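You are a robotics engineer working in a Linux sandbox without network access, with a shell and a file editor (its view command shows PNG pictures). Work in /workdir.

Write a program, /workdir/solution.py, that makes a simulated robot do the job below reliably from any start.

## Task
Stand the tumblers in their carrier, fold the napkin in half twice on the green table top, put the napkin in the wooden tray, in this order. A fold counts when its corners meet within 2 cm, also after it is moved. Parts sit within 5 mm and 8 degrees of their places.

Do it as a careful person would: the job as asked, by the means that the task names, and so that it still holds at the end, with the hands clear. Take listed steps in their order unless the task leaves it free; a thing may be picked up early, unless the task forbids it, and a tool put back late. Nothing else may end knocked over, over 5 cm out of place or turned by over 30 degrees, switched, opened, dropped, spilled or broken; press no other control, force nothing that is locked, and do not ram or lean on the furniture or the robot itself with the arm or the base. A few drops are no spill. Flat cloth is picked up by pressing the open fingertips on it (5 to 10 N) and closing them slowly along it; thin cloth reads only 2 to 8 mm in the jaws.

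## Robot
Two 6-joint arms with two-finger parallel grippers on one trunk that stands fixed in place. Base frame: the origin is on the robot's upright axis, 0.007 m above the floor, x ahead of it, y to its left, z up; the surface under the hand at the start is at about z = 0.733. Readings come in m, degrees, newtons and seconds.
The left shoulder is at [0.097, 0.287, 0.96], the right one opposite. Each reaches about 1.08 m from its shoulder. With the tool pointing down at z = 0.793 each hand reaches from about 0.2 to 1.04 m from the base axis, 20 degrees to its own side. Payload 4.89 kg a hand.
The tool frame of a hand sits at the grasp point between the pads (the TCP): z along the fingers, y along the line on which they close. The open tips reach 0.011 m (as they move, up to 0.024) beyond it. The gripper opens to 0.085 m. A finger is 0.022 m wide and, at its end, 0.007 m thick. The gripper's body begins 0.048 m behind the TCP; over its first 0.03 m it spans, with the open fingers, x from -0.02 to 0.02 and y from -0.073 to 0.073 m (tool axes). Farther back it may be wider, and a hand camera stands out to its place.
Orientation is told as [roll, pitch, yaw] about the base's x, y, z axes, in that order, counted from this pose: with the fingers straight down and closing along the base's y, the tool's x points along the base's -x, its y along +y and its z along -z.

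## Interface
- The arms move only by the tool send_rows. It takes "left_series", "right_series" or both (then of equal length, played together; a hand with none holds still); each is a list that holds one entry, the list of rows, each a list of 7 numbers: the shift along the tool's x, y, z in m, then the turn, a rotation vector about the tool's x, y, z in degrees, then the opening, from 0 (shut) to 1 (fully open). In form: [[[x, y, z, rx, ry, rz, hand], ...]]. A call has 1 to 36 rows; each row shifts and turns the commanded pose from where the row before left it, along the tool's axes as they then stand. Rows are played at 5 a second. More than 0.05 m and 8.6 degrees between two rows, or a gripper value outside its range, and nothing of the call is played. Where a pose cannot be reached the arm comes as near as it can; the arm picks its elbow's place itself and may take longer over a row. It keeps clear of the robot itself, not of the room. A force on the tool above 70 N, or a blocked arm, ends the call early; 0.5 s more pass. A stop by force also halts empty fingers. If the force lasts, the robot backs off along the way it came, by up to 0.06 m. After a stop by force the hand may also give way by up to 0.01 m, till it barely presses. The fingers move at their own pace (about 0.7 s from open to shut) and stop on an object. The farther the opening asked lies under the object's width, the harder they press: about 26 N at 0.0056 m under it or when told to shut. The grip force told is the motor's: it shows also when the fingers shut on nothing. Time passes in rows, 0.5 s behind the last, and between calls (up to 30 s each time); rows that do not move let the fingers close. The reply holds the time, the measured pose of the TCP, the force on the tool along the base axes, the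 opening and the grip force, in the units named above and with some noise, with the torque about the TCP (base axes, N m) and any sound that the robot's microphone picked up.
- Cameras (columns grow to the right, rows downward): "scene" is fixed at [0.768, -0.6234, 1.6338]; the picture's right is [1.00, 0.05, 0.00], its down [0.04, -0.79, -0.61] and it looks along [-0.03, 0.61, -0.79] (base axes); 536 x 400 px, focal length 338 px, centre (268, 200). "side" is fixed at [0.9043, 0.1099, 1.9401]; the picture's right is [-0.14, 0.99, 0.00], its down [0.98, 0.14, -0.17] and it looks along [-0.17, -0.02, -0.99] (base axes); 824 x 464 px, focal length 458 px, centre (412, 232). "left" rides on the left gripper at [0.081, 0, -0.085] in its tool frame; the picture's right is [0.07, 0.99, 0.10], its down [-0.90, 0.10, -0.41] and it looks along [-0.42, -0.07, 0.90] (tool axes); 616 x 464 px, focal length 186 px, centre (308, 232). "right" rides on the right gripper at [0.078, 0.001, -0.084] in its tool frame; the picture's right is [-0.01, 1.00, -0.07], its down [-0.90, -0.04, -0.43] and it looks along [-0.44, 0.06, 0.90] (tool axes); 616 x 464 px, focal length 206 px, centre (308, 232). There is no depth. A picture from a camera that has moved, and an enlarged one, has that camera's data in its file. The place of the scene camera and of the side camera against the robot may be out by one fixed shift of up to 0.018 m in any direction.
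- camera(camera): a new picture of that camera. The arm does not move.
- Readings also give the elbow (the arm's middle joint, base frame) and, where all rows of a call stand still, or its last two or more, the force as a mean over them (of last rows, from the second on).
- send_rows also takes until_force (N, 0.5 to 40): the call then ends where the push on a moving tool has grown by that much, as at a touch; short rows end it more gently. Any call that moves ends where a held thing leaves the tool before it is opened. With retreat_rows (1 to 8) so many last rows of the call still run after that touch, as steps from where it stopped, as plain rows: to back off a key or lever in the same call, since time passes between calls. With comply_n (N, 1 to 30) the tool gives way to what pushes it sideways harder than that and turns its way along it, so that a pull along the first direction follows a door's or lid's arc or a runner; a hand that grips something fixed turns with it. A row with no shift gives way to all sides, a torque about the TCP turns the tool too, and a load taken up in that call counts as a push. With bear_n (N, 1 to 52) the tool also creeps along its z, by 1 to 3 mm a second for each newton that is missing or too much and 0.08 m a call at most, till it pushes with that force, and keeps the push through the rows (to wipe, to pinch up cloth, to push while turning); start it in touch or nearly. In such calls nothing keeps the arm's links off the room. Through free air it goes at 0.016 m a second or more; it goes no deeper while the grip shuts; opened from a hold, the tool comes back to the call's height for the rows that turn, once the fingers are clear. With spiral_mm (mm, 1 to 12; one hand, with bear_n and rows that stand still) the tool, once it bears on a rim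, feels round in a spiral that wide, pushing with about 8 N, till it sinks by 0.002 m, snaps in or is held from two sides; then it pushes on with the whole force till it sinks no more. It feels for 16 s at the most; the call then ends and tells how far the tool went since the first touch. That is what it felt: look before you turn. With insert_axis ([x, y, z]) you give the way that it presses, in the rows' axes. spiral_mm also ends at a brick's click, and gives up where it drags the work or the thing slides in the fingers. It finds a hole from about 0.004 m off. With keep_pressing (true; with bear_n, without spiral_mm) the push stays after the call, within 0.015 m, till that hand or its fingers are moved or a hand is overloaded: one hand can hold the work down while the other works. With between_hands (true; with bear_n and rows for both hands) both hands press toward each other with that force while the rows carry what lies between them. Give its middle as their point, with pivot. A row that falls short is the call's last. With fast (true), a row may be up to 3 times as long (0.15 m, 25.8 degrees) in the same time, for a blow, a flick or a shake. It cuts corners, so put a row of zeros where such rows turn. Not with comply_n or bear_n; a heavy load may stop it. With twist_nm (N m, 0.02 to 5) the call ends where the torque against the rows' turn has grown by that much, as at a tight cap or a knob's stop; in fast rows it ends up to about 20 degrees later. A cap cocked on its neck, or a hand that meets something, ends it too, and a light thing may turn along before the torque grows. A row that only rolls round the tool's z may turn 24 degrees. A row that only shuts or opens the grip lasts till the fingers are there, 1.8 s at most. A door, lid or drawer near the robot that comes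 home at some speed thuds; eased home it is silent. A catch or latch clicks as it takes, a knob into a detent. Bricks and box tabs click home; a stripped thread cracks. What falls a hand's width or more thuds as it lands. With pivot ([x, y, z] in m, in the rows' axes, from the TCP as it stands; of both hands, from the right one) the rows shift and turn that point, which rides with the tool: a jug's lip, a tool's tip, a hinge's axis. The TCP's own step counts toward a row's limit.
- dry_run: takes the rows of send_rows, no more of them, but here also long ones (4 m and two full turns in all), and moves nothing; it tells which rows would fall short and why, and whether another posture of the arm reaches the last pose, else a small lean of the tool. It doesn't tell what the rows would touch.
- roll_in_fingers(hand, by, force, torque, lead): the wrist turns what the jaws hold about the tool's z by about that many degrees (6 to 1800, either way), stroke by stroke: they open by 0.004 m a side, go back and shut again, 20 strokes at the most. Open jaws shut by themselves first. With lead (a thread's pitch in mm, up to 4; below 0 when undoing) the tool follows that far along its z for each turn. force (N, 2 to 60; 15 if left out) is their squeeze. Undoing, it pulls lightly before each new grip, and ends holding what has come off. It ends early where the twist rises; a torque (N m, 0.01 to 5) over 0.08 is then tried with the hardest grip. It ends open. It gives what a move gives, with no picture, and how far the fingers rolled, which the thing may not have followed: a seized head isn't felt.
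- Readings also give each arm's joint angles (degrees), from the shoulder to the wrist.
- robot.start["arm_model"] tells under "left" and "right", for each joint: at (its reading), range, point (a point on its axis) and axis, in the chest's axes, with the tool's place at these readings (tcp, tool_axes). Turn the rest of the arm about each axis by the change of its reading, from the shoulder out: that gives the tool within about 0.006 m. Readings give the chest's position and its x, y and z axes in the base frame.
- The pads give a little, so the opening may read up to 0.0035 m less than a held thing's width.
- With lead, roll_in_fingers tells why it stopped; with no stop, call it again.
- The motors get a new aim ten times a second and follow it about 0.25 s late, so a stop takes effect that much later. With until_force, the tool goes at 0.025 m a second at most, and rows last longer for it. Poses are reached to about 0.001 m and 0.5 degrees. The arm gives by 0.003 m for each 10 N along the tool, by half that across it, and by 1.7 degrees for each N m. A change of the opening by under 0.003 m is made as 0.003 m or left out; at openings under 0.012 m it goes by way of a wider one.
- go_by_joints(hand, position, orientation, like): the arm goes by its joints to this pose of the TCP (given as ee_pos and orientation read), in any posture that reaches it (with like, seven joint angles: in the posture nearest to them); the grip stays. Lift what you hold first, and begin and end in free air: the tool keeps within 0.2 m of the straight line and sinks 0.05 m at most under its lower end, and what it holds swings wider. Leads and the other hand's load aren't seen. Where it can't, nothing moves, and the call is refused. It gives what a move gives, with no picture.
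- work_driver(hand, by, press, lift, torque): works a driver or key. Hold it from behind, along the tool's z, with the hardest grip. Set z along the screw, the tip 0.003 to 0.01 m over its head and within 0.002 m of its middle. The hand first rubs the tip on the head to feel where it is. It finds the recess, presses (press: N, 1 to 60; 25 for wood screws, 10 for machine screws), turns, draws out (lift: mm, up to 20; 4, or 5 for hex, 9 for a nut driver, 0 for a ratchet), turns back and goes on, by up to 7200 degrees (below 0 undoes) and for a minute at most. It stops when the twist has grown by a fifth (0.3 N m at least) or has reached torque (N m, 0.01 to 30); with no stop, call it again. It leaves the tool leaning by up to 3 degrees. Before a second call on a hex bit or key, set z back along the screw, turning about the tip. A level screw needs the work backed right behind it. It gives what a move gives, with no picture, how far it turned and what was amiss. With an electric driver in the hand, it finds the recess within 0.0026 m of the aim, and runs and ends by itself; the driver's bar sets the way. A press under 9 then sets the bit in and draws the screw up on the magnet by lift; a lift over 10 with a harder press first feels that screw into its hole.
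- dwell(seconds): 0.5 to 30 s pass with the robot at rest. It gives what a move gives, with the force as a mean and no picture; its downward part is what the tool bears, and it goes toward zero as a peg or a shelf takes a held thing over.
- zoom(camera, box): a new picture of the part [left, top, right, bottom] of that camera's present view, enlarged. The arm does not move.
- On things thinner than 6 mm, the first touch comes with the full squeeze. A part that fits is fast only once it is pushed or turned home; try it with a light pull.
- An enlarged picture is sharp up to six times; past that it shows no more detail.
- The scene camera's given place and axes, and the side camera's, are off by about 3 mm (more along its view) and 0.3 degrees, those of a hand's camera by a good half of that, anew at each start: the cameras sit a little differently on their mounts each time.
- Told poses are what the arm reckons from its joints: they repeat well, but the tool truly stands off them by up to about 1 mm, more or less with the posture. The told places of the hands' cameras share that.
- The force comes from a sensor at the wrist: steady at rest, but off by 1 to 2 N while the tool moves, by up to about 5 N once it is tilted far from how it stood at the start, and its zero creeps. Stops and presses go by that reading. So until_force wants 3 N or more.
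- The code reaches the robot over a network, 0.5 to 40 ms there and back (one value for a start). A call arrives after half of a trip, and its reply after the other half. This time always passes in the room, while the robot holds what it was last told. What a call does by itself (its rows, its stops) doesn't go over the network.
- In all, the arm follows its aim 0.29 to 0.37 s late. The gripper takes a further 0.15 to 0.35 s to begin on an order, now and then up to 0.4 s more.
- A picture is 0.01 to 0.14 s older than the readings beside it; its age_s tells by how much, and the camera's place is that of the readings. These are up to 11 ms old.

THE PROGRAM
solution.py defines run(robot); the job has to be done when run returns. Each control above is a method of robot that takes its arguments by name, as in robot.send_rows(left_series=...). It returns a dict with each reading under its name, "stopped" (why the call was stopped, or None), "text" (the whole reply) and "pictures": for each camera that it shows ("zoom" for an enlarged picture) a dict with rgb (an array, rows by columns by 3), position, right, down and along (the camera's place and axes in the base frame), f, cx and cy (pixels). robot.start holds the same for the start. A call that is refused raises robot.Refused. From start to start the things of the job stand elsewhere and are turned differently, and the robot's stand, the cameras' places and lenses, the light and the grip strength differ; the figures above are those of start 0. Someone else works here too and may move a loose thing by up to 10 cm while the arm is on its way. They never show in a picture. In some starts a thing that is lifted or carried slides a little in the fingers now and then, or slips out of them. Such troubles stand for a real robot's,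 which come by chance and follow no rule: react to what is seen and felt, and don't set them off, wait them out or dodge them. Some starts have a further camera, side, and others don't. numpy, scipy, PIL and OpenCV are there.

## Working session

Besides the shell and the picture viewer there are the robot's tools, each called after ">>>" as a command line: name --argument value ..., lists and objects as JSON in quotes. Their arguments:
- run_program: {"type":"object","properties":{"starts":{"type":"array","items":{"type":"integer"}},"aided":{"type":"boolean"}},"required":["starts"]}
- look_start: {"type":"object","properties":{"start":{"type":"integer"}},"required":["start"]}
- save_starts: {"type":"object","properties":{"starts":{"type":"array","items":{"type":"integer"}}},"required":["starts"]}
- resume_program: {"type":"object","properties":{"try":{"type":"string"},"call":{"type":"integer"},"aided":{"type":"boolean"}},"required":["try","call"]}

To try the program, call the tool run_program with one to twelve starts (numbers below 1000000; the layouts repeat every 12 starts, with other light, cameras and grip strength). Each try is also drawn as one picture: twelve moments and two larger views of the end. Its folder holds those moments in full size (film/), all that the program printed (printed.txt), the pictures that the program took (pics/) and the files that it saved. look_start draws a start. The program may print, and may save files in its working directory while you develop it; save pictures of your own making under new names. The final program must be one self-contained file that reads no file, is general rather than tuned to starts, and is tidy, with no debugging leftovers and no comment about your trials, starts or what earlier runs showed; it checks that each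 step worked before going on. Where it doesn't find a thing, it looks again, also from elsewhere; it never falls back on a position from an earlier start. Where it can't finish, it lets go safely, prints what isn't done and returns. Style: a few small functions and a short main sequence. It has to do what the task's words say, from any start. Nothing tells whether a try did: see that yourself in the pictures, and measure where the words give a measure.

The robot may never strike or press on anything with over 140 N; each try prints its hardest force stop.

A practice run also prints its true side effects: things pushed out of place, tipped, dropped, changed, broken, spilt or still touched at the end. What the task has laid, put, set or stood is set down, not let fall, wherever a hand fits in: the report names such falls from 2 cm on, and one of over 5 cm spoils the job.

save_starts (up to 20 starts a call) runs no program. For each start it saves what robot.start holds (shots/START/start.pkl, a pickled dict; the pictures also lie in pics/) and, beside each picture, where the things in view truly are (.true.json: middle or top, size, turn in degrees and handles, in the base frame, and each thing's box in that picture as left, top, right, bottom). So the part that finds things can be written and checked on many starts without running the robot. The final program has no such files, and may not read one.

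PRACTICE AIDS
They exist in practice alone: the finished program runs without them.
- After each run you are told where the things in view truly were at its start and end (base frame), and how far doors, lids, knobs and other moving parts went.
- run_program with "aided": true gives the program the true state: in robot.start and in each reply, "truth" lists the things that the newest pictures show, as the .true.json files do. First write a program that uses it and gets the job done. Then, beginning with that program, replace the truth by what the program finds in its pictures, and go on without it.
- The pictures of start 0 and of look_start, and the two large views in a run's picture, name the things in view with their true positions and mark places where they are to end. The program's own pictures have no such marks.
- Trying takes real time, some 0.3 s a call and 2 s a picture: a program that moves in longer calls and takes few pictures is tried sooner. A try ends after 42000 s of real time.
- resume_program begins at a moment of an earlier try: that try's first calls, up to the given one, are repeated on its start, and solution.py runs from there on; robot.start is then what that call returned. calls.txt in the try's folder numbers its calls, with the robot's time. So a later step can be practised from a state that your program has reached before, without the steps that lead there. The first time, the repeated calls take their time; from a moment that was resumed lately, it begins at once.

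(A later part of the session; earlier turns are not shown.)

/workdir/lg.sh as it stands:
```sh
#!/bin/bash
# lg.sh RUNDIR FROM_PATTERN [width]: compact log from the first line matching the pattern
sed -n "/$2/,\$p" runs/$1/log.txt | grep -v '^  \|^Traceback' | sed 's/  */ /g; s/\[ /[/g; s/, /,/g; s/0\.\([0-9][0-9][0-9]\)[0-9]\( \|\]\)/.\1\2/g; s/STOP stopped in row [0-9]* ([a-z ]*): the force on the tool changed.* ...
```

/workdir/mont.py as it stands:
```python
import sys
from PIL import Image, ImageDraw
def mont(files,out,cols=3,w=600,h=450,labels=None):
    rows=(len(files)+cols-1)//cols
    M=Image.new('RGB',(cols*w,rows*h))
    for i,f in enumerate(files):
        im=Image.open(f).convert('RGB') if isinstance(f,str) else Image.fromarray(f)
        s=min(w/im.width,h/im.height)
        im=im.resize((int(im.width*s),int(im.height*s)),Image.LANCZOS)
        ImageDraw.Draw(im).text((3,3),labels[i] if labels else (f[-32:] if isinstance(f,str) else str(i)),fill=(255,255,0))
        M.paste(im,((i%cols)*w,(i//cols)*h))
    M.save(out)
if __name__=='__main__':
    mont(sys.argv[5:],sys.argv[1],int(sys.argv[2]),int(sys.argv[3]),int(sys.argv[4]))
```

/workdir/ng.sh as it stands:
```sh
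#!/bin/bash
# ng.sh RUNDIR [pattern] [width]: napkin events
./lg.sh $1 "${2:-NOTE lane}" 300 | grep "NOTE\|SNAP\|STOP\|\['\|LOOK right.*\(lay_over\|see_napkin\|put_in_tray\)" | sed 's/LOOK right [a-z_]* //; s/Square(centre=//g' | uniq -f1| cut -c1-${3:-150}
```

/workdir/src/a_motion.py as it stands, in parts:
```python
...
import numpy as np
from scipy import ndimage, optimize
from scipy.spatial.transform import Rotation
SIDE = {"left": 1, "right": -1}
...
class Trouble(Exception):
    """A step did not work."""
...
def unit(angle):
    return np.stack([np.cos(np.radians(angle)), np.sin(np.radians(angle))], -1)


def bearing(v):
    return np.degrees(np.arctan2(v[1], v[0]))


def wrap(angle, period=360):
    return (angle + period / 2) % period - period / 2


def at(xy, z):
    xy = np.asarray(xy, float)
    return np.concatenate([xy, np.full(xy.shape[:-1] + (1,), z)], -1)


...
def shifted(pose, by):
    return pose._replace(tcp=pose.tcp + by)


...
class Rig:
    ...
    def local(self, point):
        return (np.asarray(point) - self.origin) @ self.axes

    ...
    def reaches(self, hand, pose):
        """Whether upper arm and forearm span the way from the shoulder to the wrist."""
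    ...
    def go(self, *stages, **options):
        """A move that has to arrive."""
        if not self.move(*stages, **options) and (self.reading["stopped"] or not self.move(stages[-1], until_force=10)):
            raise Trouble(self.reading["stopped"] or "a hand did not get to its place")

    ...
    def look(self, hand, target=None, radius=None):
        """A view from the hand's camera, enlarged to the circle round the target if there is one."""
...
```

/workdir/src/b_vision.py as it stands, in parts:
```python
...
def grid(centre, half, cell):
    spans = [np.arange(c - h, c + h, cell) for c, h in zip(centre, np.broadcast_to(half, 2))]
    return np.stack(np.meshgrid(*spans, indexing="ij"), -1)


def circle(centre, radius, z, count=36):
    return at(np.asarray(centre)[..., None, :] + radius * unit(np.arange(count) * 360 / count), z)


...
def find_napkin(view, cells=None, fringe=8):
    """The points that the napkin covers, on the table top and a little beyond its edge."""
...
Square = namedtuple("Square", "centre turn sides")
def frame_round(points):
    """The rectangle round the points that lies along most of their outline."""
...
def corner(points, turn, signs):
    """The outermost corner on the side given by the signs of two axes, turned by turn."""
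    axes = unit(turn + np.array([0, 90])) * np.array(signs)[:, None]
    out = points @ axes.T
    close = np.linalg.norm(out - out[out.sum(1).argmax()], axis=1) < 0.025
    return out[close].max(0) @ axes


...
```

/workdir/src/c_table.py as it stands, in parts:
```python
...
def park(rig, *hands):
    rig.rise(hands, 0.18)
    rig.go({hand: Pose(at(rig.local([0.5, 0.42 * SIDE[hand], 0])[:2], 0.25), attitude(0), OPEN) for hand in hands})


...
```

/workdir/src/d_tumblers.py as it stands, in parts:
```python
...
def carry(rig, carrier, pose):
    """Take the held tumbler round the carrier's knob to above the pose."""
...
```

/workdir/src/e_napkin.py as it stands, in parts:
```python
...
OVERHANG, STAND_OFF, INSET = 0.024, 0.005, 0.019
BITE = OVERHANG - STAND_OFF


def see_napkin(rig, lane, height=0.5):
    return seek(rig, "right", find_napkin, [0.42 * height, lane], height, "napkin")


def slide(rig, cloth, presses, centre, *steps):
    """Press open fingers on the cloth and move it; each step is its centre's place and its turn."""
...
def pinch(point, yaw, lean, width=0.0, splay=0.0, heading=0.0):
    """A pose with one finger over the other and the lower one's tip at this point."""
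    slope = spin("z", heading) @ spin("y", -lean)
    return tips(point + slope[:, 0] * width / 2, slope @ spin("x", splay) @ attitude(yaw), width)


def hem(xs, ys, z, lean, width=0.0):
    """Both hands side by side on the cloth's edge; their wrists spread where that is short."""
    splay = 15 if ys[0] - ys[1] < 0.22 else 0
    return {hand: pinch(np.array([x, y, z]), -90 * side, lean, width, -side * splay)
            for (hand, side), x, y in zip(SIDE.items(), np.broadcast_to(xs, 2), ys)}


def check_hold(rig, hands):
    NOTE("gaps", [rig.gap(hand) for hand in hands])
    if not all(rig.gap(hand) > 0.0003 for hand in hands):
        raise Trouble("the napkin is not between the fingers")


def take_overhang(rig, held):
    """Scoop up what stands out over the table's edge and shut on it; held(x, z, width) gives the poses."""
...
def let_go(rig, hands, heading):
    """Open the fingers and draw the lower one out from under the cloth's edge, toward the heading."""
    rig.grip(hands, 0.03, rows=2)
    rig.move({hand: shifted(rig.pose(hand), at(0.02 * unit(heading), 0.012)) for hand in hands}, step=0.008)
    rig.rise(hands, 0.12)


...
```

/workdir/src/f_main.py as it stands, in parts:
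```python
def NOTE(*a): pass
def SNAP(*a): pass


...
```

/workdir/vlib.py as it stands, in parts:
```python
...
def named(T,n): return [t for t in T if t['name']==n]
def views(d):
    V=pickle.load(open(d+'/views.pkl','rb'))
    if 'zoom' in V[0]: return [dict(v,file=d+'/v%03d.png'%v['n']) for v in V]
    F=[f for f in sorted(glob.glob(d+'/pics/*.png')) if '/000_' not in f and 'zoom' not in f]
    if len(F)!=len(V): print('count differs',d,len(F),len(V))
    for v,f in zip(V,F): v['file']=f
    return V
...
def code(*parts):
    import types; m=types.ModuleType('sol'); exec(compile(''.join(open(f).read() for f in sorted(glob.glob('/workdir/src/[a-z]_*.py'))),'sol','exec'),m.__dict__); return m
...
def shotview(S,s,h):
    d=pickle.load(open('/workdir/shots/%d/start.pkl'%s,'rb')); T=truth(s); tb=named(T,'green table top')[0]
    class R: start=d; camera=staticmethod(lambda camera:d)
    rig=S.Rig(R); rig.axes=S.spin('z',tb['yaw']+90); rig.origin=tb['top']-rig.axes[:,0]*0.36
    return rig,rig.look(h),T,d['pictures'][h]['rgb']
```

>>> run_program --starts '[168,169,170,171,172,173]' --aided true

```text
start 168: the program ran to its end; ended at 487 s after 309 calls; force stops 0; side effects: none; picture: runs/017_start168/film.png
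truly, at the start (base frame, m): tumbler carrier middle [0.947, 0.45, 0.79], turned -45.0 degrees; steel tea tumbler middle [0.661, 0.309, 0.767], turned -81.0 degrees; steel tea tumbler middle [0.639, 0.391, 0.767], turned -85.0 degrees; steel tea tumbler middle [0.693, 0.63, 0.767], turned -56.0 degrees; steel tea tumbler middle [0.759, 0.311, 0.767], turned -90.0 degrees; steel tea tumbler middle [0.645, 0.513, 0.767], turned -174.0 degrees; steel tea tumbler middle [0.777, 0.533, 0.767], turned -83.0 degrees; napkin middle [0.823, 0.071, 0.734], its own corners [[0.645, 0.248, 0.733], [0.644, -0.105, 0.733], [1.001, -0.106, 0.733], [1.002, 0.247, 0.733]], 100% lying open; green table top top [0.938, 0.091, 0.733], turned -90.0 degrees; tea tray top [0.808, -0.298, 0.738], turned -103.0 degrees; wooden tray middle [0.808, -0.298, 0.744], turned -103.0 degrees
truly, at the end (base frame, m): tumbler carrier middle [0.946, 0.45, 0.79], turned -44.0 degrees; steel tea tumbler middle [0.93, 0.389, 0.771], turned -50.0 degrees; steel tea tumbler middle [0.962, 0.51, 0.771], turned -116.0 degrees; steel tea tumbler middle [0.9, 0.493, 0.771], turned -52.0 degrees; steel tea tumbler middle [0.992, 0.407, 0.771], turned -48.0 degrees; steel tea tumbler middle [0.884, 0.432, 0.771], turned 120.0 degrees; steel tea tumbler middle [1.008, 0.467, 0.771], turned -101.0 degrees; napkin middle [0.804, -0.299, 0.741], its own corners [[0.696, -0.366, 0.738], [0.704, -0.348, 0.739], [0.71, -0.349, 0.738], [0.701, -0.364, 0.744]], 27% lying open; green table top top [0.938, 0.091, 0.733], turned -90.0 degrees; tea tray top [0.805, -0.299, 0.738], turned -103.0 degrees; wooden tray middle [0.805, -0.299, 0.744], turned -103.0 degrees
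Looking again, because the tumbler did not go into its hole.
Looking again, because the tumbler slipped from the fingers.
Looking again, because stopped in row 1 (left hand): the held thing left the tool; the commanded pose is now the measured one.

start 169: the program ran to its end; ended at 395 s after 289 calls; force stops 0; side effects: none; picture: runs/017_start169/film.png
truly, at the start (base frame, m): tumbler carrier middle [0.914, 0.455, 0.805], turned -90.0 degrees; steel tea tumbler middle [0.657, 0.364, 0.783], turned -159.0 degrees; steel tea tumbler middle [0.599, 0.458, 0.783], turned 98.0 degrees; steel tea tumbler middle [0.778, 0.408, 0.783], turned 81.0 degrees; steel tea tumbler middle [0.811, 0.652, 0.783], turned 14.0 degrees; steel tea tumbler middle [0.664, 0.607, 0.783], turned -93.0 degrees; steel tea tumbler middle [0.691, 0.534, 0.783], turned -154.0 degrees; napkin middle [0.855, 0.113, 0.749], its own corners [[0.662, 0.272, 0.749], [0.693, -0.079, 0.749], [1.049, -0.047, 0.749], [1.017, 0.304, 0.749]], 100% lying open; green table top top [0.961, 0.136, 0.748], turned -84.0 degrees; tea tray top [0.843, -0.249, 0.753], turned -88.0 degrees
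truly, at the end (base frame, m): tumbler carrier middle [0.914, 0.456, 0.805], turned -89.0 degrees; steel tea tumbler middle [0.915, 0.391, 0.787], turned -122.0 degrees; steel tea tumbler middle [0.86, 0.424, 0.787], turned 8.0 degrees; steel tea tumbler middle [0.97, 0.489, 0.787], turned -39.0 degrees; steel tea tumbler middle [0.971, 0.424, 0.787], turned 133.0 degrees; steel tea tumbler middle [0.857, 0.487, 0.787], turned -94.0 degrees; steel tea tumbler middle [0.914, 0.52, 0.787], turned -178.0 degrees; napkin middle [0.848, -0.183, 0.763], its own corners [[0.748, -0.341, 0.754], [0.802, -0.07, 0.749], [0.794, -0.066, 0.749], [0.749, -0.339, 0.756]], 36% lying open; green table top top [0.961, 0.136, 0.748], turned -84.0 degrees; tea tray top [0.842, -0.25, 0.753], turned -88.0 degrees; wooden tray middle [0.842, -0.25, 0.759], turned -88.0 degrees
Looking again, because the tray is not to be seen.
Looking again, because the tray is not to be seen.
Looking again, because the tray is not to be seen.
Looking again, because the tray is not to be seen.
Not done, because the tray is not to be seen: the napkin in the tray.

start 170: the program ran to its end; ended at 512 s after 314 calls; force stops 0; side effects: none; picture: runs/017_start170/film.png
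truly, at the start (base frame, m): tumbler carrier middle [0.897, 0.402, 0.806], turned 96.0 degrees; steel tea tumbler middle [0.632, 0.297, 0.782], turned 51.0 degrees; steel tea tumbler middle [0.633, 0.41, 0.782], turned -87.0 degrees; steel tea tumbler middle [0.596, 0.617, 0.782], turned -85.0 degrees; steel tea tumbler middle [0.712, 0.308, 0.782], turned 178.0 degrees; steel tea tumbler middle [0.717, 0.458, 0.782], turned -83.0 degrees; steel tea tumbler middle [0.707, 0.575, 0.782], turned 101.0 degrees; napkin middle [0.817, 0.068, 0.747], its own corners [[0.622, 0.226, 0.747], [0.655, -0.125, 0.747], [1.011, -0.091, 0.747], [0.978, 0.26, 0.747]], 100% lying open; green table top top [0.944, 0.088, 0.746], turned -85.0 degrees; tea tray top [0.897, -0.291, 0.751], turned -57.0 degrees
truly, at the end (base frame, m): tumbler carrier middle [0.896, 0.403, 0.806], turned 95.0 degrees; steel tea tumbler middle [0.902, 0.338, 0.786], turned 93.0 degrees; steel tea tumbler middle [0.842, 0.366, 0.786], turned -103.0 degrees; steel tea tumbler middle [0.835, 0.432, 0.786], turned -78.0 degrees; steel tea tumbler middle [0.956, 0.377, 0.786], turned -67.0 degrees; steel tea tumbler middle [0.95, 0.441, 0.786], turned 175.0 degrees; steel tea tumbler middle [0.891, 0.47, 0.786], turned 59.0 degrees; napkin middle [0.893, -0.29, 0.755], its own corners [[0.765, -0.261, 0.751], [0.789, -0.252, 0.752], [0.793, -0.26, 0.751], [0.771, -0.263, 0.755]], 28% lying open; green table top top [0.944, 0.088, 0.746], turned -85.0 degrees; tea tray top [0.896, -0.291, 0.751], turned -57.0 degrees
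Looking again, because stopped in row 8 (left hand): the held thing left the tool; the commanded pose is now the measured one.
Looking again, because stopped in row 7 (left hand): the held thing left the tool; the commanded pose is now the measured one.
Looking again, because the napkin did not follow the fingers.

start 171: the program ran to its end; ended at 353 s after 230 calls; force stops 0; side effects: none; picture: runs/017_start171/film.png
truly, at the start (base frame, m): tumbler carrier middle [0.892, 0.333, 0.792], turned -178.0 degrees; steel tea tumbler middle [0.654, 0.296, 0.77], turned 33.0 degrees; steel tea tumbler middle [0.694, 0.414, 0.77], turned -177.0 degrees; steel tea tumbler middle [0.617, 0.432, 0.77], turned -35.0 degrees; steel tea tumbler middle [0.721, 0.251, 0.77], turned -113.0 degrees; steel tea tumbler middle [0.736, 0.344, 0.77], turned -83.0 degrees; steel tea tumbler middle [0.818, 0.57, 0.77], turned 51.0 degrees; napkin middle [0.802, 0.025, 0.739], its own corners [[0.624, 0.186, 0.736], [0.647, -0.171, 0.739], [0.9, 0.051, 0.738], [0.981, 0.191, 0.736]], 83% lying open; green table top top [0.925, 0.015, 0.736], turned -89.0 degrees; tea tray top [0.859, -0.317, 0.741], turned -82.0 degrees
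truly, at the end (base frame, m): tumbler carrier middle [0.893, 0.334, 0.792], turned -178.0 degrees; steel tea tumbler middle [0.865, 0.28, 0.774], turned 45.0 degrees; steel tea tumbler middle [0.86, 0.387, 0.774], turned 170.0 degrees; steel tea tumbler middle [0.832, 0.33, 0.774], turned -101.0 degrees; steel tea tumbler middle [0.926, 0.282, 0.774], turned -41.0 degrees; steel tea tumbler middle [0.956, 0.337, 0.774], turned -28.0 degrees; steel tea tumbler middle [0.922, 0.389, 0.774], turned -21.0 degrees; napkin middle [0.848, -0.322, 0.751], its own corners [[0.779, -0.414, 0.741], [0.771, -0.393, 0.742], [0.776, -0.395, 0.741], [0.78, -0.417, 0.743]], 22% lying open; green table top top [0.925, 0.015, 0.736], turned -89.0 degrees; tea tray top [0.859, -0.317, 0.741], turned -82.0 degrees; wooden tray middle [0.859, -0.317, 0.747], turned -82.0 degrees

start 172: the program ran to its end; ended at 377 s after 245 calls; force stops 0; side effects: none; picture: runs/017_start172/film.png
truly, at the start (base frame, m): tumbler carrier middle [0.889, 0.51, 0.793], turned -154.0 degrees; steel tea tumbler middle [0.633, 0.362, 0.771], turned 144.0 degrees; steel tea tumbler middle [0.612, 0.457, 0.771], turned -107.0 degrees; steel tea tumbler middle [0.6, 0.536, 0.771], turned -78.0 degrees; steel tea tumbler middle [0.736, 0.363, 0.771], turned -72.0 degrees; steel tea tumbler middle [0.691, 0.477, 0.771], turned 61.0 degrees; steel tea tumbler middle [0.727, 0.593, 0.771], turned -2.0 degrees; napkin middle [0.88, 0.134, 0.737], its own corners [[0.688, 0.294, 0.737], [0.717, -0.057, 0.737], [1.073, -0.026, 0.737], [1.043, 0.325, 0.737]], 100% lying open; green table top top [0.941, 0.15, 0.736], turned -86.0 degrees; tea tray top [0.815, -0.229, 0.741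], turned -120.0 degrees; wooden tray middle [0.815, -0.229, 0.746], turned -120.0 degrees
truly, at the end (base frame, m): tumbler carrier middle [0.887, 0.507, 0.793], turned -154.0 degrees; steel tea tumbler middle [0.88, 0.444, 0.775], turned 178.0 degrees; steel tea tumbler middle [0.829, 0.479, 0.775], turned -154.0 degrees; steel tea tumbler middle [0.833, 0.543, 0.775], turned -47.0 degrees; steel tea tumbler middle [0.939, 0.47, 0.775], turned -133.0 degrees; steel tea tumbler middle [0.892, 0.569, 0.775], turned 5.0 degrees; steel tea tumbler middle [0.942, 0.535, 0.775], turned -3.0 degrees; napkin middle [0.803, -0.227, 0.749], its own corners [[0.692, -0.26, 0.741], [0.695, -0.24, 0.742], [0.699, -0.248, 0.742], [0.695, -0.263, 0.743]], 22% lying open; green table top top [0.941, 0.15, 0.736], turned -86.0 degrees; tea tray top [0.814, -0.229, 0.741], turned -120.0 degrees; wooden tray middle [0.814, -0.229, 0.746], turned -120.0 degrees
Looking again, because the tumbler is not between the fingers.

start 173: the program ran to its end; ended at 417 s after 264 calls; force stops 0; side effects: none; picture: runs/017_start173/film.png
truly, at the start (base frame, m): tumbler carrier middle [0.938, 0.168, 0.794], turned -67.0 degrees; steel tea tumbler middle [0.669, 0.13, 0.772], turned 163.0 degrees; steel tea tumbler middle [0.694, 0.471, 0.772], turned 13.0 degrees; steel tea tumbler middle [0.697, 0.291, 0.772], turned -92.0 degrees; steel tea tumbler middle [0.91, 0.381, 0.772], turned -127.0 degrees; steel tea tumbler middle [0.766, 0.174, 0.772], turned -95.0 degrees; steel tea tumbler middle [0.814, 0.369, 0.772], turned -83.0 degrees; napkin middle [0.791, -0.124, 0.741], its own corners [[0.645, 0.073, 0.739], [0.604, -0.278, 0.739], [0.959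, -0.312, 0.746], [0.845, 0.016, 0.742]], 86% lying open; green table top top [0.92, -0.137, 0.738], turned -97.0 degrees; tea tray top [0.837, -0.527, 0.743], turned -74.0 degrees
truly, at the end (base frame, m): tumbler carrier middle [0.938, 0.168, 0.794], turned -67.0 degrees; steel tea tumbler middle [0.963, 0.11, 0.776], turned -155.0 degrees; steel tea tumbler middle [0.877, 0.175, 0.776], turned 71.0 degrees; steel tea tumbler middle [0.9, 0.117, 0.776], turned -85.0 degrees; steel tea tumbler middle [0.975, 0.219, 0.776], turned 179.0 degrees; steel tea tumbler middle [1.0, 0.16, 0.776], turned -112.0 degrees; steel tea tumbler middle [0.914, 0.225, 0.776], turned -95.0 degrees; napkin middle [0.834, -0.521, 0.752], its own corners [[0.723, -0.465, 0.745], [0.748, -0.456, 0.744], [0.748, -0.46, 0.744], [0.729, -0.465, 0.746]], 25% lying open; green table top top [0.92, -0.137, 0.738], turned -97.0 degrees; tea tray top [0.837, -0.527, 0.743], turned -74.0 degrees; wooden tray middle [0.837, -0.527, 0.749], turned -74.0 degrees
Looking again, because the tumbler slipped from the fingers.
```

```bash
cd /workdir && for d in runs/017*; do echo == $d; ./ng.sh $(basename $d) "NOTE lane" 110 | grep -v "gaps\|shape\|NOTE tray\|seen\|hang" | sed 's/see_napkin seek//; s/ NAP//' | head -24; done
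```

```text
== runs/017_start168
NOTE lane 0.0615252875679968 0.35407515701612113
#200  [[65,248,0],[66,-105,0],[423,-104,0],[422,249,0]]
#219 first_fold lay_over [[137,238,150],[136,-113,152],[35,-118,0],[32,235,1]]
NOTE ends [([0.034,0.237]),([0.038 ,-.119])]
NOTE lean 30
#221 SNAP half [[44,235,30],[47,-118,32],[36,-118,0],[32,235,1]]
#228  [[21,236,1],[26,-121,2],[36,-118,0],[32,235,0]]
#237  [[18,-37,1],[374,-18,2],[371,-10,0],[18,-26,0]]
#255 second_fold lay_over [[13,-25,159],[204,-32,1],[205,-24,0],[13,-15,158]]
NOTE ends [([0.222 ,.141]),([0.204 ,-.032])]
NOTE lean 25
#257 SNAP half [[194,-34,33],[194,-32,0],[195,-24,0],[194,-24,34]]
#264  [[216,-34,0],[194,-32,1],[196,-24,0],[214,-28,4]]
#269  [[216,-34,0],[194,-32,1],[196,-24,0],[214,-28,4]]
#280 put_in_tray seek [[14,60,0],[31,75,1],[36,68,0],[20,59,4]]
#282 persist put_in_tray [[14,60,0],[31,75,1],[36,68,0],[20,59,4]]
NOTE end ([0.1342,.065]),turn=(-44.75),sides=([0.1782,.181]))
#284  [[14,60,0],[31,75,1],[36,68,0],[20,59,4]]
#287 carry_to_tray slide [[14,60,0],[31,75,1],[36,68,0],[20,59,4]]
#299 SNAP carry [[328,-236,263],[336,-214,260],[344,-217,259],[333,-235,263]]
#305 put_in_tray seek [[120,-366,5],[128,-348,6],[134,-349,5],[125,-364,11]]
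#307 persist put_in_tray [[120,-366,5],[128,-348,6],[134,-349,5],[125,-364,11]]
NOTE end ([0.2248,-.301]),turn=(-15.25),sides=([0.1786,.178]))
== runs/017_start169
NOTE lane 0.08025742417456805 0.3561100484456211
#121  [[75,266,0],[72,-87,0],[429,-89,0],[431,264,0]]
#140 first_fold lay_over [[138,254,150],[139,-98,150],[34,-98,0],[34,256,0]]
NOTE ends [([0.036 ,.257]),([0.034 ,-.096])]
NOTE lean 30
#142 SNAP half [[46,255,29],[46,-96,29],[34,-98,0],[34,256,0]]
#149  [[34,258,1],[32,-99,1],[34,-98,0],[34,256,0]]
#158  [[19,-18,1],[374,1,1],[375,2,0],[21,-16,0]]
#175 second_fold lay_over [[13,-10,156],[205,-12,1],[205,-10,0],[12,-8,157]]
NOTE ends [([0.212 ,.167]),([0.208 ,-.010])]
NOTE lean 10
#177 SNAP half [[193,-10,29],[193,-13,0],[194,-11,-1],[193,-8,32]]
#184  [[223,-11,0],[193,-13,1],[194,-11,0],[221,-10,5]]
#189  [[223,-11,0],[193,-13,1],[194,-11,0],[221,-10,5]]
#200 put_in_tray seek [[11,81,0],[30,104,0],[31,102,0],[14,82,5]]
#202 persist put_in_tray [[11,81,0],[30,104,0],[31,102,0],[14,82,5]]
NOTE end ([0.1362,.088]),turn=(-44.75),sides=([0.1778,.187]))
#204  [[11,81,0],[30,104,0],[31,102,0],[14,82,5]]
#207 carry_to_tray slide [[11,81,0],[30,104,0],[31,102,0],[14,82,5]]
#220 SNAP carry [[293,-188,271],[191,-66,0],[195,-58,0],[292,-187,272]]
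#226 put_in_tray seek [[101,-353,5],[181,-88,0],[173,-83,0],[102,-351,7]]
#239 put_in_tray seek [[101,-353,5],[181,-88,0],[173,-83,0],[102,-351,7]]
#252 put_in_tray seek [[101,-353,5],[181,-88,0],[173,-83,0],[102,-351,7]]
#265 put_in_tray seek [[101,-353,5],[181,-88,0],[173,-83,0],[102,-351,7]]
== runs/017_start170
NOTE lane 0.05558912932493665 0.35422352447339334
#191  [[50,222,1],[52,-131,1],[409,-129,1],[406,224,1]]
#210 first_fold lay_over [[137,232,152],[137,-120,153],[44,-129,1],[33,223,1]]
NOTE ends [([0.036 ,.225]),([0.046 ,-.128])]
NOTE lean 30
#212 SNAP half [[46,225,31],[55,-127,32],[44,-129,1],[34,223,1]]
#219  [[24,225,2],[36,-130,2],[44,-129,1],[33,223,1]]
#228  [[19,-44,2],[375,-26,2],[372,-18,1],[20,-36,1]]
#245 second_fold lay_over [[12,-37,160],[205,-38,2],[206,-28,1],[12,-27,159]]
NOTE ends [([0.22 ,.132]),([0.206 ,-.037])]
NOTE lean 15
#247 SNAP half [[192,-43,34],[194,-38,1],[196,-29,1],[192,-33,34]]
#254  [[219,-46,1],[194,-39,1],[196,-29,1],[217,-37,6]]
NOTE TROUBLE the napkin did not follow the fingers
#268  [[163,-40,1],[137,-36,1],[138,-26,1],[160,-32,6]]
#273  [[163,-40,1],[137,-36,1],[138,-26,1],[160,-32,6]]
#284 put_in_tray seek [[13,61,1],[35,76,1],[41,68,1],[21,57,6]]
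#286 persist put_in_tray [[13,61,1],[35,76,1],[41,68,1],[21,57,6]]
NOTE end ([0.1412,.061]),turn=(-44.5),sides=([0.1844,.189]))
#288  [[13,61,1],[35,76,1],[41,68,1],[21,57,6]]
#291 carry_to_tray slide [[13,61,1],[35,76,1],[41,68,1],[21,57,6]]
#304 SNAP carry [[388,-352,271],[414,-343,267],[418,-353,266],[392,-356,271]]
#310 put_in_tray seek [[148,-276,5],[173,-269,6],[176,-278,5],[154,-279,9]]
#312 persist put_in_tray [[148,-276,5],[173,-269,6],[176,-278,5],[154,-279,9]]
== runs/017_start171
NOTE lane 0.023020391703177046 0.358283474967936
#121  [[60,183,0],[78,-174,3],[334,44,2],[417,183,0]]
#140 first_fold lay_over [[139,199,151],[139,-153,152],[52,-154,0],[52,200,0]]
NOTE ends [([0.054 ,.201]),([0.052 ,-.153])]
NOTE lean 30
#142 SNAP half [[64,199,30],[62,-152,29],[52,-154,0],[52,200,0]]
#149  [[48,201,1],[47,-153,1],[52,-154,0],[52,200,0]]
#158  [[13,-58,1],[365,-66,1],[365,-62,0],[14,-53,0]]
#175 second_fold lay_over [[12,-64,161],[201,-71,1],[203,-66,0],[12,-59,161]]
NOTE ends [([0.208 ,.106]),([0.206 ,-.069])]
NOTE lean 30
#177 SNAP half [[196,-69,31],[190,-71,1],[192,-67,0],[198,-63,34]]
#184  [[218,-67,0],[191,-71,1],[193,-67,0],[218,-65,3]]
#189  [[218,-67,0],[191,-71,1],[193,-67,0],[218,-65,3]]
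#200 put_in_tray seek [[14,27,0],[30,46,1],[32,42,0],[15,25,3]]
#202 persist put_in_tray [[14,27,0],[30,46,1],[32,42,0],[15,25,3]]
NOTE end ([0.136 ,.026]),turn=(42.25),sides=([0.1793,.187]))
#204  [[14,27,0],[30,46,1],[32,42,0],[15,25,3]]
#207 carry_to_tray slide [[14,27,0],[30,46,1],[32,42,0],[15,25,3]]
#220 SNAP carry [[364,-227,269],[356,-204,267],[359,-205,266],[361,-231,270]]
#226 put_in_tray seek [[206,-419,5],[199,-398,6],[204,-400,5],[207,-422,7]]
#228 persist put_in_tray [[206,-419,5],[199,-398,6],[204,-400,5],[207,-422,7]]
NOTE end ([0.2864,-.331]),turn=(0.75),sides=([0.1772,.175]))
== runs/017_start172
NOTE lane 0.14054099726121216 0.3528493825116364
#133  [[116,290,1],[122,-62,1],[479,-55,1],[473,298,1]]
#152 first_fold lay_over [[136,317,150],[137,-36,152],[38,-40,1],[39,315,1]]
NOTE ends [([0.042 ,.317]),([0.042 ,-.041])]
NOTE lean 30
#154 SNAP half [[52,316,32],[52,-36,32],[39,-40,1],[39,315,1]]
#161  [[34,317,2],[34,-39,1],[39,-40,1],[39,315,1]]
#171  [[10,63,2],[361,46,1],[362,50,1],[11,68,1]]
#188 second_fold lay_over [[13,54,160],[203,47,1],[205,52,1],[12,60,159]]
NOTE ends [([0.202 ,.228]),([0.202 ,.046])]
NOTE lean 10
#190 SNAP half [[187,51,36],[198,46,1],[200,51,1],[186,56,35]]
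#197  [[219,50,1],[198,45,1],[200,50,1],[219,55,3]]
#203  [[219,50,1],[198,45,1],[200,50,1],[219,55,3]]
#214 put_in_tray seek [[14,142,1],[27,160,1],[28,155,1],[18,138,3]]
#216 persist put_in_tray [[14,142,1],[27,160,1],[28,155,1],[18,138,3]]
NOTE end ([0.1382,.144]),turn=(44.5),sides=([0.1795,.177]))
#218  [[14,142,1],[27,160,1],[28,155,1],[18,138,3]]
#221 carry_to_tray slide [[14,142,1],[27,160,1],[28,155,1],[18,138,3]]
#235 SNAP carry [[325,-219,269],[330,-198,268],[333,-203,267],[324,-222,270]]
#241 put_in_tray seek [[84,-263,5],[88,-243,6],[91,-251,6],[86,-266,7]]
#243 persist put_in_tray [[84,-263,5],[88,-243,6],[91,-251,6],[86,-266,7]]
NOTE end ([0.1993,-.241]),turn=(-38.0),sides=([0.1726,.174]))
== runs/017_start173
NOTE lane -0.08542909611598526 0.35407517933514093
#155  [[62,80,1],[62,-273,1],[419,-265,8],[267,47,4]]
#175 first_fold lay_over [[138,93,152],[137,-261,151],[39,-262,1],[40,90,3]]
NOTE ends [([0.04 ,.089]),([0.038 ,-.261])]
NOTE lean 30
#177 SNAP half [[50,92,31],[48,-262,30],[39,-262,1],[39,89,4]]
#184  [[38,93,2],[37,-263,2],[39,-262,1],[39,89,1]]
#193  [[16,-180,2],[372,-169,2],[371,-166,1],[20,-178,1]]
#210 second_fold lay_over [[11,-175,159],[205,-176,2],[205,-173,1],[12,-171,157]]
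NOTE ends [([0.212 ,.001]),([0.208 ,-.174])]
NOTE lean 15
#212 SNAP half [[195,-175,35],[196,-177,1],[197,-173,1],[193,-171,33]]
#219  [[224,-174,1],[196,-177,1],[197,-173,1],[219,-171,5]]
#224  [[224,-174,1],[196,-177,1],[197,-173,1],[219,-171,5]]
#235 put_in_tray seek [[12,-87,1],[30,-67,1],[32,-69,1],[18,-86,4]]
#237 persist put_in_tray [[12,-87,1],[30,-67,1],[32,-69,1],[18,-86,4]]
NOTE end ([0.1366,-.078]),turn=(43.75),sides=([0.1829,.189]))
#239  [[12,-87,1],[30,-67,1],[32,-69,1],[18,-86,4]]
#242 carry_to_tray slide [[12,-87,1],[30,-67,1],[32,-69,1],[18,-86,4]]
#254 SNAP carry [[431,-541,273],[454,-528,270],[457,-532,269],[433,-539,273]]
#260 put_in_tray seek [[203,-445,7],[226,-433,6],[227,-437,6],[209,-444,8]]
#262 persist put_in_tray [[203,-445,7],[226,-433,6],[227,-437,6],[209,-444,8]]
NOTE end ([0.3197,-.492]),turn=(21.25),sides=([0.185 ,.177]))
```

```bash
cd /workdir && python3 - <<'E'
from vlib import *
from mont import mont
fs=[];lab=[]
for d in sorted(glob.glob('runs/017*')):
    fs.append(sorted(glob.glob(d+'/d*carry.jpg'))[0]); lab.append(d[-3:]+' carry')
    n=int(fs[-1].split('/d')[-1][:3])
    v=[v for v in views(d) if v['n']>n and v['zoom']][0]
    fs.append(v['file']); lab.append(d[-3:]+' end')
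mont(fs,'v/a.png',4,450,338,lab)
E
```

```text
(no output)
```

View /workdir/v/a.png

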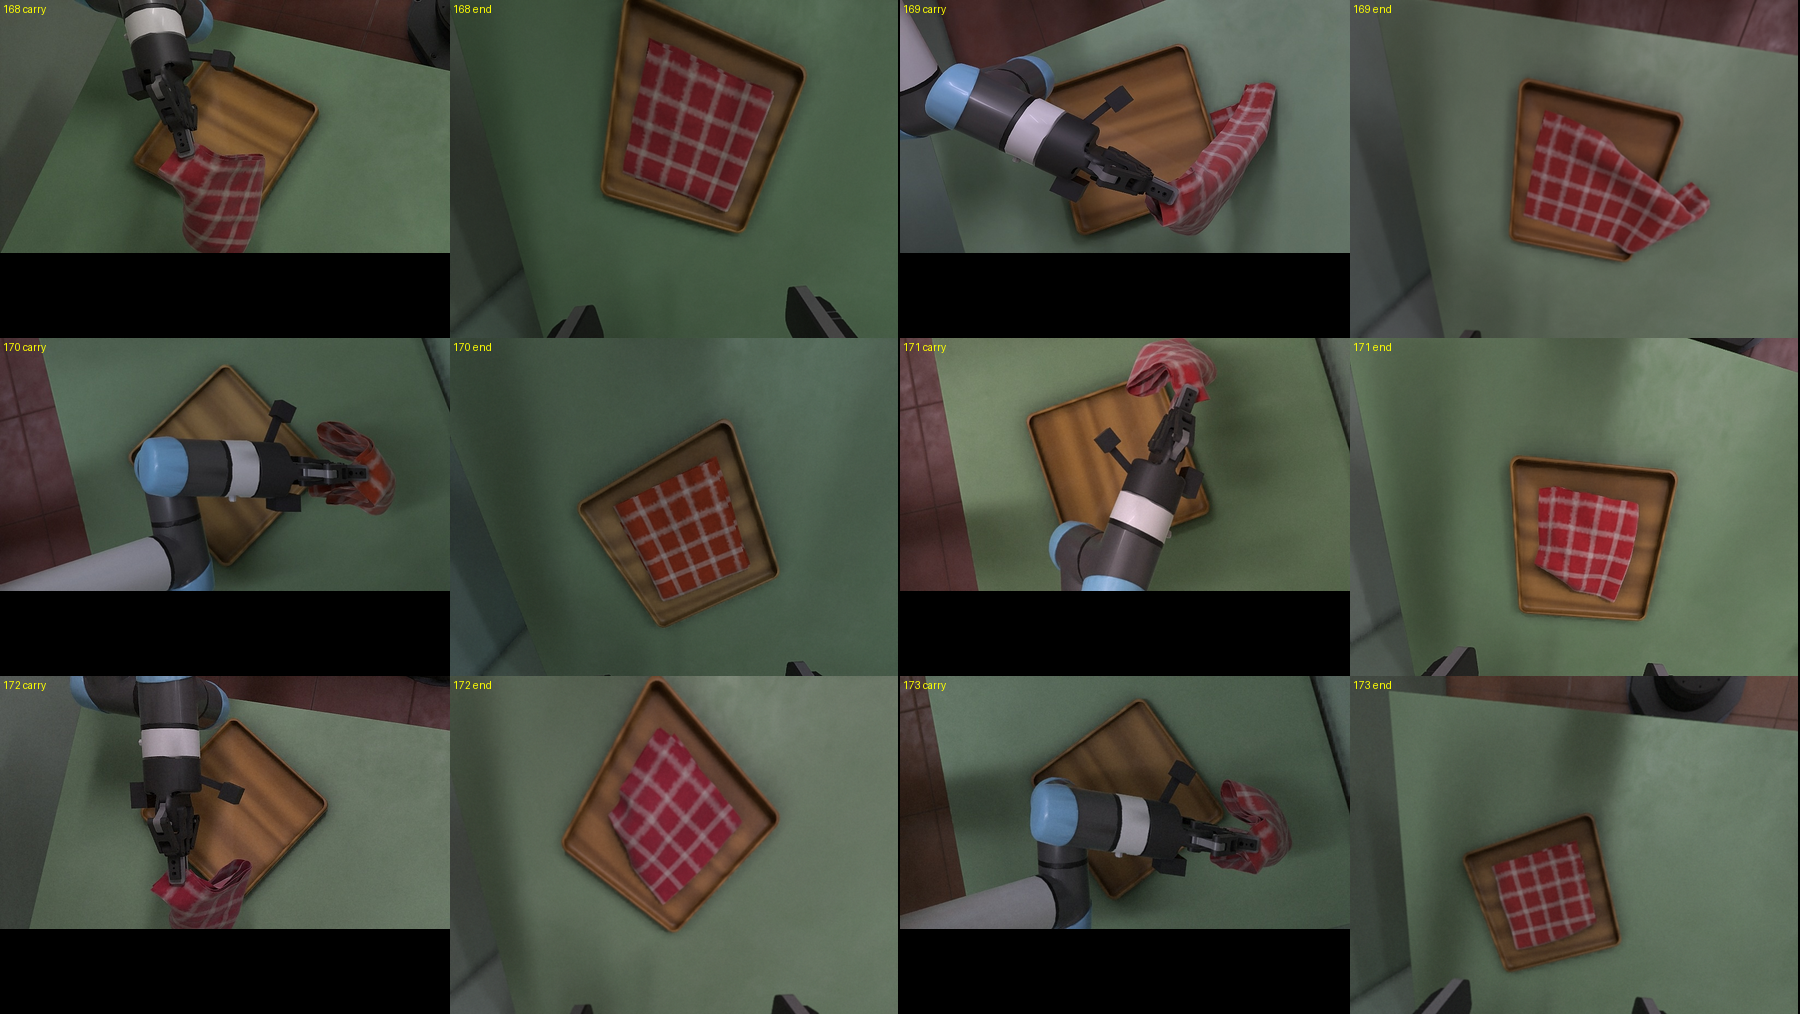

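```bash
cd /workdir && for s in 168 170 172 173; do echo == $s; ./lg.sh 017_start$s "#1 " 175 | sed '/NOTE lane/,$d' | grep -v LOOK | grep -B4 "TROUBLE" | sed 's/persist\///; s/stand_tumbler\///' | cut -c1-135; done; ./lg.sh 017_start168 "#1 " 150 | grep "seat_tumbler/lower {" | cut -c1-130
```

```text
== 168
#64 t99.7 lower l [.051 .722 .116] F[0.8,0.9,-0.1] w.052 
#65 t102.1 lower {'until_force': 5} l [.051 .722 0.082 ] F[0.9,1.0,0.5] w.052 TOUCH
#66 t103.8 release/grip l [.051 .722 0.082 ] F[0.5,1.0,0.2] w.073 
#67 t105.5 release l [.051 .722 .171] F[1.1,1.0,-0.6] w.073 
NOTE TROUBLE the tumbler did not go into its hole
--
#77 t117.4 pick_tumbler l [.063 .512 .101] F[0.8,0.9,-0.2] w.073 
#78 t119.7 pick_tumbler {'until_force': 6} l [.063 .513 .059] F[0.6,0.9,0.1] w.073 
#79 t121.4 pick_tumbler/shut_on/grip l [.063 .513 .060] F[0.6,0.7,0.4] w.052 
#80 t123.1 pick_tumbler/lift l [.063 .513 .163] F[0.9,1.0,-0.6] w.037 STOP stopped in row 6 (left hand): the held thing left the tool; 
NOTE TROUBLE the tumbler slipped from the fingers
--
#144 t228.3 right_tumbler l [.118 .641 .030] F[-1.1,-0.9,-1.4] w.074 
#145 t230.0 right_tumbler/shut_on/grip l [.118 .641 .030] F[-1.3,-0.6,-1.3] w.051 
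#146 t230.9 right_tumbler/rise l [.118 .641 .074] F[-1.0,-0.8,-1.5] w.051 
#147 t231.7 right_tumbler/lower l [.117 .641 .075] F[-0.9,-0.9,-0.9] w.024 STOP stopped in row 1 (left hand): the held thing left the t
NOTE TROUBLE stopped in row 1 (left hand): the held thing left the tool; the commanded pose is now the measured one
== 170
#85 t136.9 pick_tumbler {'until_force': 6} l [.075 .404 .063] F[-0.5,0.6,0.4] w.075 
#86 t138.4 pick_tumbler/shut_on/grip l [0.075 .404 .063] F[-0.5,0.4,1.2] w.055 
#87 t140.3 pick_tumbler/lift l [.075 .404 .168] F[0.0,0.5,-0.4] w.055 
#88 t142.6 seat_tumbler/carry l [.224 .332 .170] F[-0.3,0.5,0.8] w.040 STOP stopped in row 8 (left hand): the held thing left the tool;
NOTE TROUBLE stopped in row 8 (left hand): the held thing left the tool; the commanded pose is now the measured one
--
#99 t156.6 pick_tumbler {'until_force': 6} l [.057 .614 .063] F[-0.7,0.6,0.6] w.075 
#100 t158.4 pick_tumbler/shut_on/grip l [.057 .614 .063] F[0.1,0.3,0.9] w.055 
#101 t160.3 pick_tumbler/lift l [.058 .614 .168] F[-0.2,1.0,-0.3] w.055 
#102 t162.4 seat_tumbler/carry l [.075 0.468 .168] F[0.2,1.1,-0.2] w.040 STOP stopped in row 7 (left hand): the held thing left the too
NOTE TROUBLE stopped in row 7 (left hand): the held thing left the tool; the commanded pose is now the measured one
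== 172
#52 t81.9 pick_tumbler/travel l [.129 .473 .117] F[0.5,0.1,0.6] w.072 
#54 t82.8 pick_tumbler l [0.129 .472 0.1 ] F[0.7,0.8,0.4] w.072 
#55 t85.0 pick_tumbler {'until_force': 6} l [.128 .471 .059] F[0.3,0.5,0.3] w.072 
#56 t86.7 pick_tumbler/shut_on/grip l [.128 .471 .059] F[0.3,0.4,0.3] w.036 
NOTE TROUBLE the tumbler is not between the fingers
== 173
#99 t157.0 pick_tumbler l [0.063 .480 .099] F[0.1,-0.3,0.1] w.072 
#100 t158.8 pick_tumbler {'until_force': 6} l [.063 .480 .069] F[-0.4,0.1,0.1] w.072 
#101 t160.5 pick_tumbler/shut_on/grip l [.063 .480 .069] F[-0.2,-0.3,0.9] w.051 
#102 t162.3 pick_tumbler/lift l [.063 .481 .173] F[-1.1,-0.9,0.4] w.036 STOP stopped in row 6 (left hand): the held thing left the tool
NOTE TROUBLE the tumbler slipped from the fingers
#31 t45.0 stand_tumbler/seat_tumbler/lower {'until_force': 5} l [.424 .470 .073] F[0.7,0.6,1.8] w.052 TOUCH
#46 t68.5 stand_tumbler/seat_tumbler/lower {'until_force': 5} l [0.409 .407 0.082 ] F[1.1,1.0,-0.2] w.053 TOUCH
#61 t92.8 stand_tumbler/seat_tumbler/lower {'until_force': 5} l [.379 0.513 .085] F[1.4,-0.1,1.3] w.052 TOUCH
#97 t149.3 stand_tumbler/seat_tumbler/lower {'until_force': 5} l [.381 .511 .064] F[0.3,0.1,0.8] w.052 TOUCH
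#112 t173.8 stand_tumbler/seat_tumbler/lower {'until_force': 5} l [.348 .390 .063] F[0.2,0.4,0.8] w.052 TOUCH
#127 t199.4 stand_tumbler/seat_tumbler/lower {'until_force': 5} l [.316 0.495 .064] F[1.3,1.0,0.5] w.051 TOUCH
#185 t295.2 stand_tumbler/seat_tumbler/lower {'until_force': 5} l [.303 .433 .073] F[0.3,0.8,0.8] w.053 TOUCH
```

```bash
cd /workdir && cp -r src src_017 && python3 - <<'E'
import re
def sub(f,a,b):
    s=open(f).read(); assert s.count(a)==1,(f,a,s.count(a)); open(f,'w').write(s.replace(a,b))
def func(f,name,new):
    s=open(f).read(); m=re.search(r'^def %s\(.*?(?=^\n\n|\Z)'%name,s,re.S|re.M); open(f,'w').write(s[:m.start()]+new+s[m.end():])
f='src/e_napkin.py'
func(f,'lay_over','''def see_ends(rig, ys, way):
    """The two free corners of the half that lies on the table."""
    check_hold(rig, SIDE)
    seen = [find_napkin(rig.look(hand), grid([0.12 + 0.07 * way, y], [0.065, 0.08], 0.002)) for hand, y in zip(SIDE, ys)]
    if any(cloth is None for cloth in seen):
        raise Trouble("the napkin's lower half is not to be seen")
    return np.array([corner(cloth, 0, [way, side]) for cloth, side in zip(seen, SIDE.values())])


def lay_over(rig, ys, length, way):
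    """Lay the raised half on the lying one, which ends ahead (way 1) or toward the robot (way -1)."""
    flap = BITE + (0.014 if way > 0 else 0.007)

    def arc(angle, lean):
        rise, run = unit(angle)
        xs = ends[:, 0] - way * (flap + (length / 2 - flap) * (1 - run))
        z = 0.015 + (length / 2 - 0.04) * abs(rise) ** 1.3
        return hem(xs, ys + (ends[:, 1] - ys).mean() * run, z, -way * lean * run)

    for angles in (range(30, 61, 10), range(70, 91, 10)):
        ends = see_ends(rig, ys, way)
        lean = next((lean for lean in range(30, 5, -5) if all(rig.reaches(*item) for item in arc(90, lean + 5).items())), 5)
        NOTE("ends", ends.round(3).tolist(), lean)
        rig.go(*[arc(angle, lean) for angle in angles], step=0.015)
    SNAP("half", ys.mean())
    let_go(rig, SIDE, 90 - 90 * way)
    park(rig, "left")
''')
func(f,'carry_to_tray','''def towing(tail, heading, z, lean=30):
    """The hand at the front corner of a napkin that trails toward the heading and swivels about the tail."""
    return pinch(at(tail - (TRAIL - 0.5 * (z - TOW_Z)) * unit(heading), z), -90, lean, heading=heading)


def way_into(rig, tray, tail, beyond):
    """Poses that draw the napkin over the rim and onto a diagonal, its tail that far beyond the middle."""
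    straight = bearing(tail - tray.centre)
    headings = sorted(tray.turn + np.array([-45, 45, 135]), key=lambda heading: abs(heading - straight))
    heading = next(h for h in headings if rig.reaches("right", towing(tray.centre + (beyond - 0.02) * unit(h), h, TOW_Z, 15)))
    end, t = tray.centre + beyond * unit(heading), (1 - unit(np.arange(6, 181, 6))[:, 0]) / 2
    track = interpolate.CubicHermiteSpline([0, 1], [tail, end], [-0.15 * unit(0), -0.2 * unit(heading)])
    way = []
    for place, heading, z in zip(track(t), bearing(-track(t, 1).T), TOW_Z + 0.065 * abs(np.sin(np.pi * t)) ** 0.7):
        poses = [towing(place, heading, z, lean) for lean in range(35, -20, -2)]
        way.append(next((pose for pose in poses if rig.reaches("right", shifted(pose, [0.02, 0, 0]))), poses[-1]))
    return way, heading


def carry_to_tray(rig, lane, tray):
    """Take the napkin by its four free corners and draw it, lying flat, into the tray."""
    cloth = see_napkin(rig, lane, 0.35)
    square = frame_round(cloth)
    tip = min((corner(cloth, square.turn, [-1, side]) - square.centre for side in (1, -1)), key=lambda tip: tip[0])
    ahead, turn = np.linalg.norm(tip) - 0.031, wrap(180 - bearing(tip))
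    slide(rig, cloth, {"right": (square.centre, -turn)}, square.centre, ([ahead - STAND_OFF, lane], turn))
    take_overhang(rig, lambda x, z, width: {"right": pinch(np.array([x, lane, z]), -90, 55, width)})
    way, heading = way_into(rig, tray, np.array([TRAIL - STAND_OFF, lane]), TRAIL - ahead)
    for part in (way[:8], way[8:14], way[14:19], way[19:24], way[24:]):  # DEV
        rig.go(*[{"right": pose} for pose in part], step=0.015)
        SNAP("carry", lane - 0.2, 0.22)
    let_go(rig, ["right"], heading + 180)
''')
sub(f,'BITE = OVERHANG - STAND_OFF\n','BITE = OVERHANG - STAND_OFF\nTRAIL, TOW_Z = 0.15, 0.024\n')
sub('src/a_motion.py','from scipy import ndimage','from scipy import interpolate, ndimage')
E
cat > ed.py <<'E'
import re
def sub(f,a,b):
    s=open(f).read(); assert s.count(a)==1,(f,a,s.count(a)); open(f,'w').write(s.replace(a,b))
def func(f,name,new):
    s=open(f).read(); m=re.search(r'^def %s\(.*?(?=^\n\n|\Z)'%name,s,re.S|re.M); open(f,'w').write(s[:m.start()]+new+s[m.end():])
E
ls shots; python3 - <<'E'
from vlib import *
S=code(); ims=[]
for s in range(12):
    rig,v,T,_=shotview(S,s,'right')
    tr=(named(T,'tea tray')+named(T,'wooden tray'))[0]; nap=named(T,'napkin')[0]; car=named(T,'tumbler carrier')[0]
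    c=rig.local(tr.get('top',tr.get('centre')))[:2]; turn=S.wrap(tr['yaw']-S.bearing(rig.axes[:,0]),90); size=max(tr['size'][:2])+.012
    ext=size/2*(abs(S.unit(turn)).sum()); lane=max(c[1]+ext+.215,min(0,rig.local(car['centre'])[1]-.31))
    way,h=S.way_into(rig,S.Square(c,turn,0),np.array([.145,lane]),.055)
    print(s,c,round(turn),round(size,3),'lane %.3f'%lane,'heading',round(h),'straight',round(S.bearing([.145,lane]-c)),'leans',[int(round(np.degrees(np.arccos(-p.axes[2,2])))) for p in way[-8:]])
    im=np.full((300,400,3),255,np.uint8); P=lambda p:(int(80+(lane-p[1])*500),int(280-p[0]*500))
    cv2.line(im,(0,280),(400,280),(0,150,0)); cv2.polylines(im,[np.int32([P(c+size*.707*S.unit(turn+45+90*k)) for k in range(4)])],True,(200,120,0),2)
    for i,p in enumerate(way):
        t=p.tcp+p.axes[:,2]*.024; cv2.circle(im,P(t),2,(0,0,0),-1); hh=S.bearing(p.axes[:,1])
        if i in (7,13,18,23,29): cv2.polylines(im,[np.int32([P(t[:2]+(.095-.5*(t[2]-.024))*S.unit(hh)+.125*S.unit(hh+90*k)) for k in range(4)])],True,(220,0,0),1)
    ims.append(im)
from mont import mont
mont(ims,'v/a.png',4,400,300,[str(i) for i in range(12)])
E
```

```text
0
1
10
108
11
12
120
13
132
14
15
16
17
18
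19
2
20
21
22
23
24
27
29
3
33
36
39
4
41
45
48
5
6
60
7
72
8
84
9
96
0 [ 0.23  -0.389] -13 0.249 lane 0.000 heading 122 straight 102 leans [35, 35, 35, 35, 35, 35, 35, 33]
1 [ 0.2024 -0.3706] -4 0.257 lane 0.000 heading 41 straight 99 leans [35, 35, 35, 35, 35, 35, 35, 35]
2 [ 0.2801 -0.3735] 28 0.262 lane 0.019 heading 73 straight 109 leans [9, 3, 13, 35, 35, 35, 35, 35]
3 [ 0.2882 -0.3308] 7 0.266 lane 0.032 heading 52 straight 112 leans [11, 33, 35, 35, 35, 35, 35, 35]
4 [ 0.2079 -0.3683] -34 0.251 lane 0.021 heading 101 straight 99 leans [35, 35, 35, 35, 35, 35, 35, 35]
5 [ 0.3251 -0.3972] 23 0.262 lane -0.005 heading 68 straight 115 leans [17, 23, 35, 35, 35, 35, 35, 35]
6 [ 0.2479 -0.3626] -3 0.259 lane 0.000 heading 42 straight 106 leans [23, 35, 35, 35, 35, 35, 35, 35]
7 [ 0.3057 -0.3964] 40 0.242 lane 0.000 heading 85 straight 112 leans [7, 9, 13, 19, 31, 35, 35, 35]
8 [ 0.2349 -0.3702] -30 0.264 lane 0.025 heading 15 straight 103 leans [19, 19, 35, 35, 35, 35, 35, 35]
9 [ 0.1953 -0.3343] 1 0.234 lane 0.000 heading 136 straight 99 leans [35, 35, 35, 31, 25, 21, 17, 17]
10 [ 0.2589 -0.4043] -28 0.271 lane 0.000 heading 107 straight 106 leans [27, 25, 23, 23, 23, 25, 25, 25]
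11 [ 0.2394 -0.3993] -17 0.247 lane -0.020 heading 118 straight 104 leans [31, 27, 23, 21, 19, 17, 15, 15]
```

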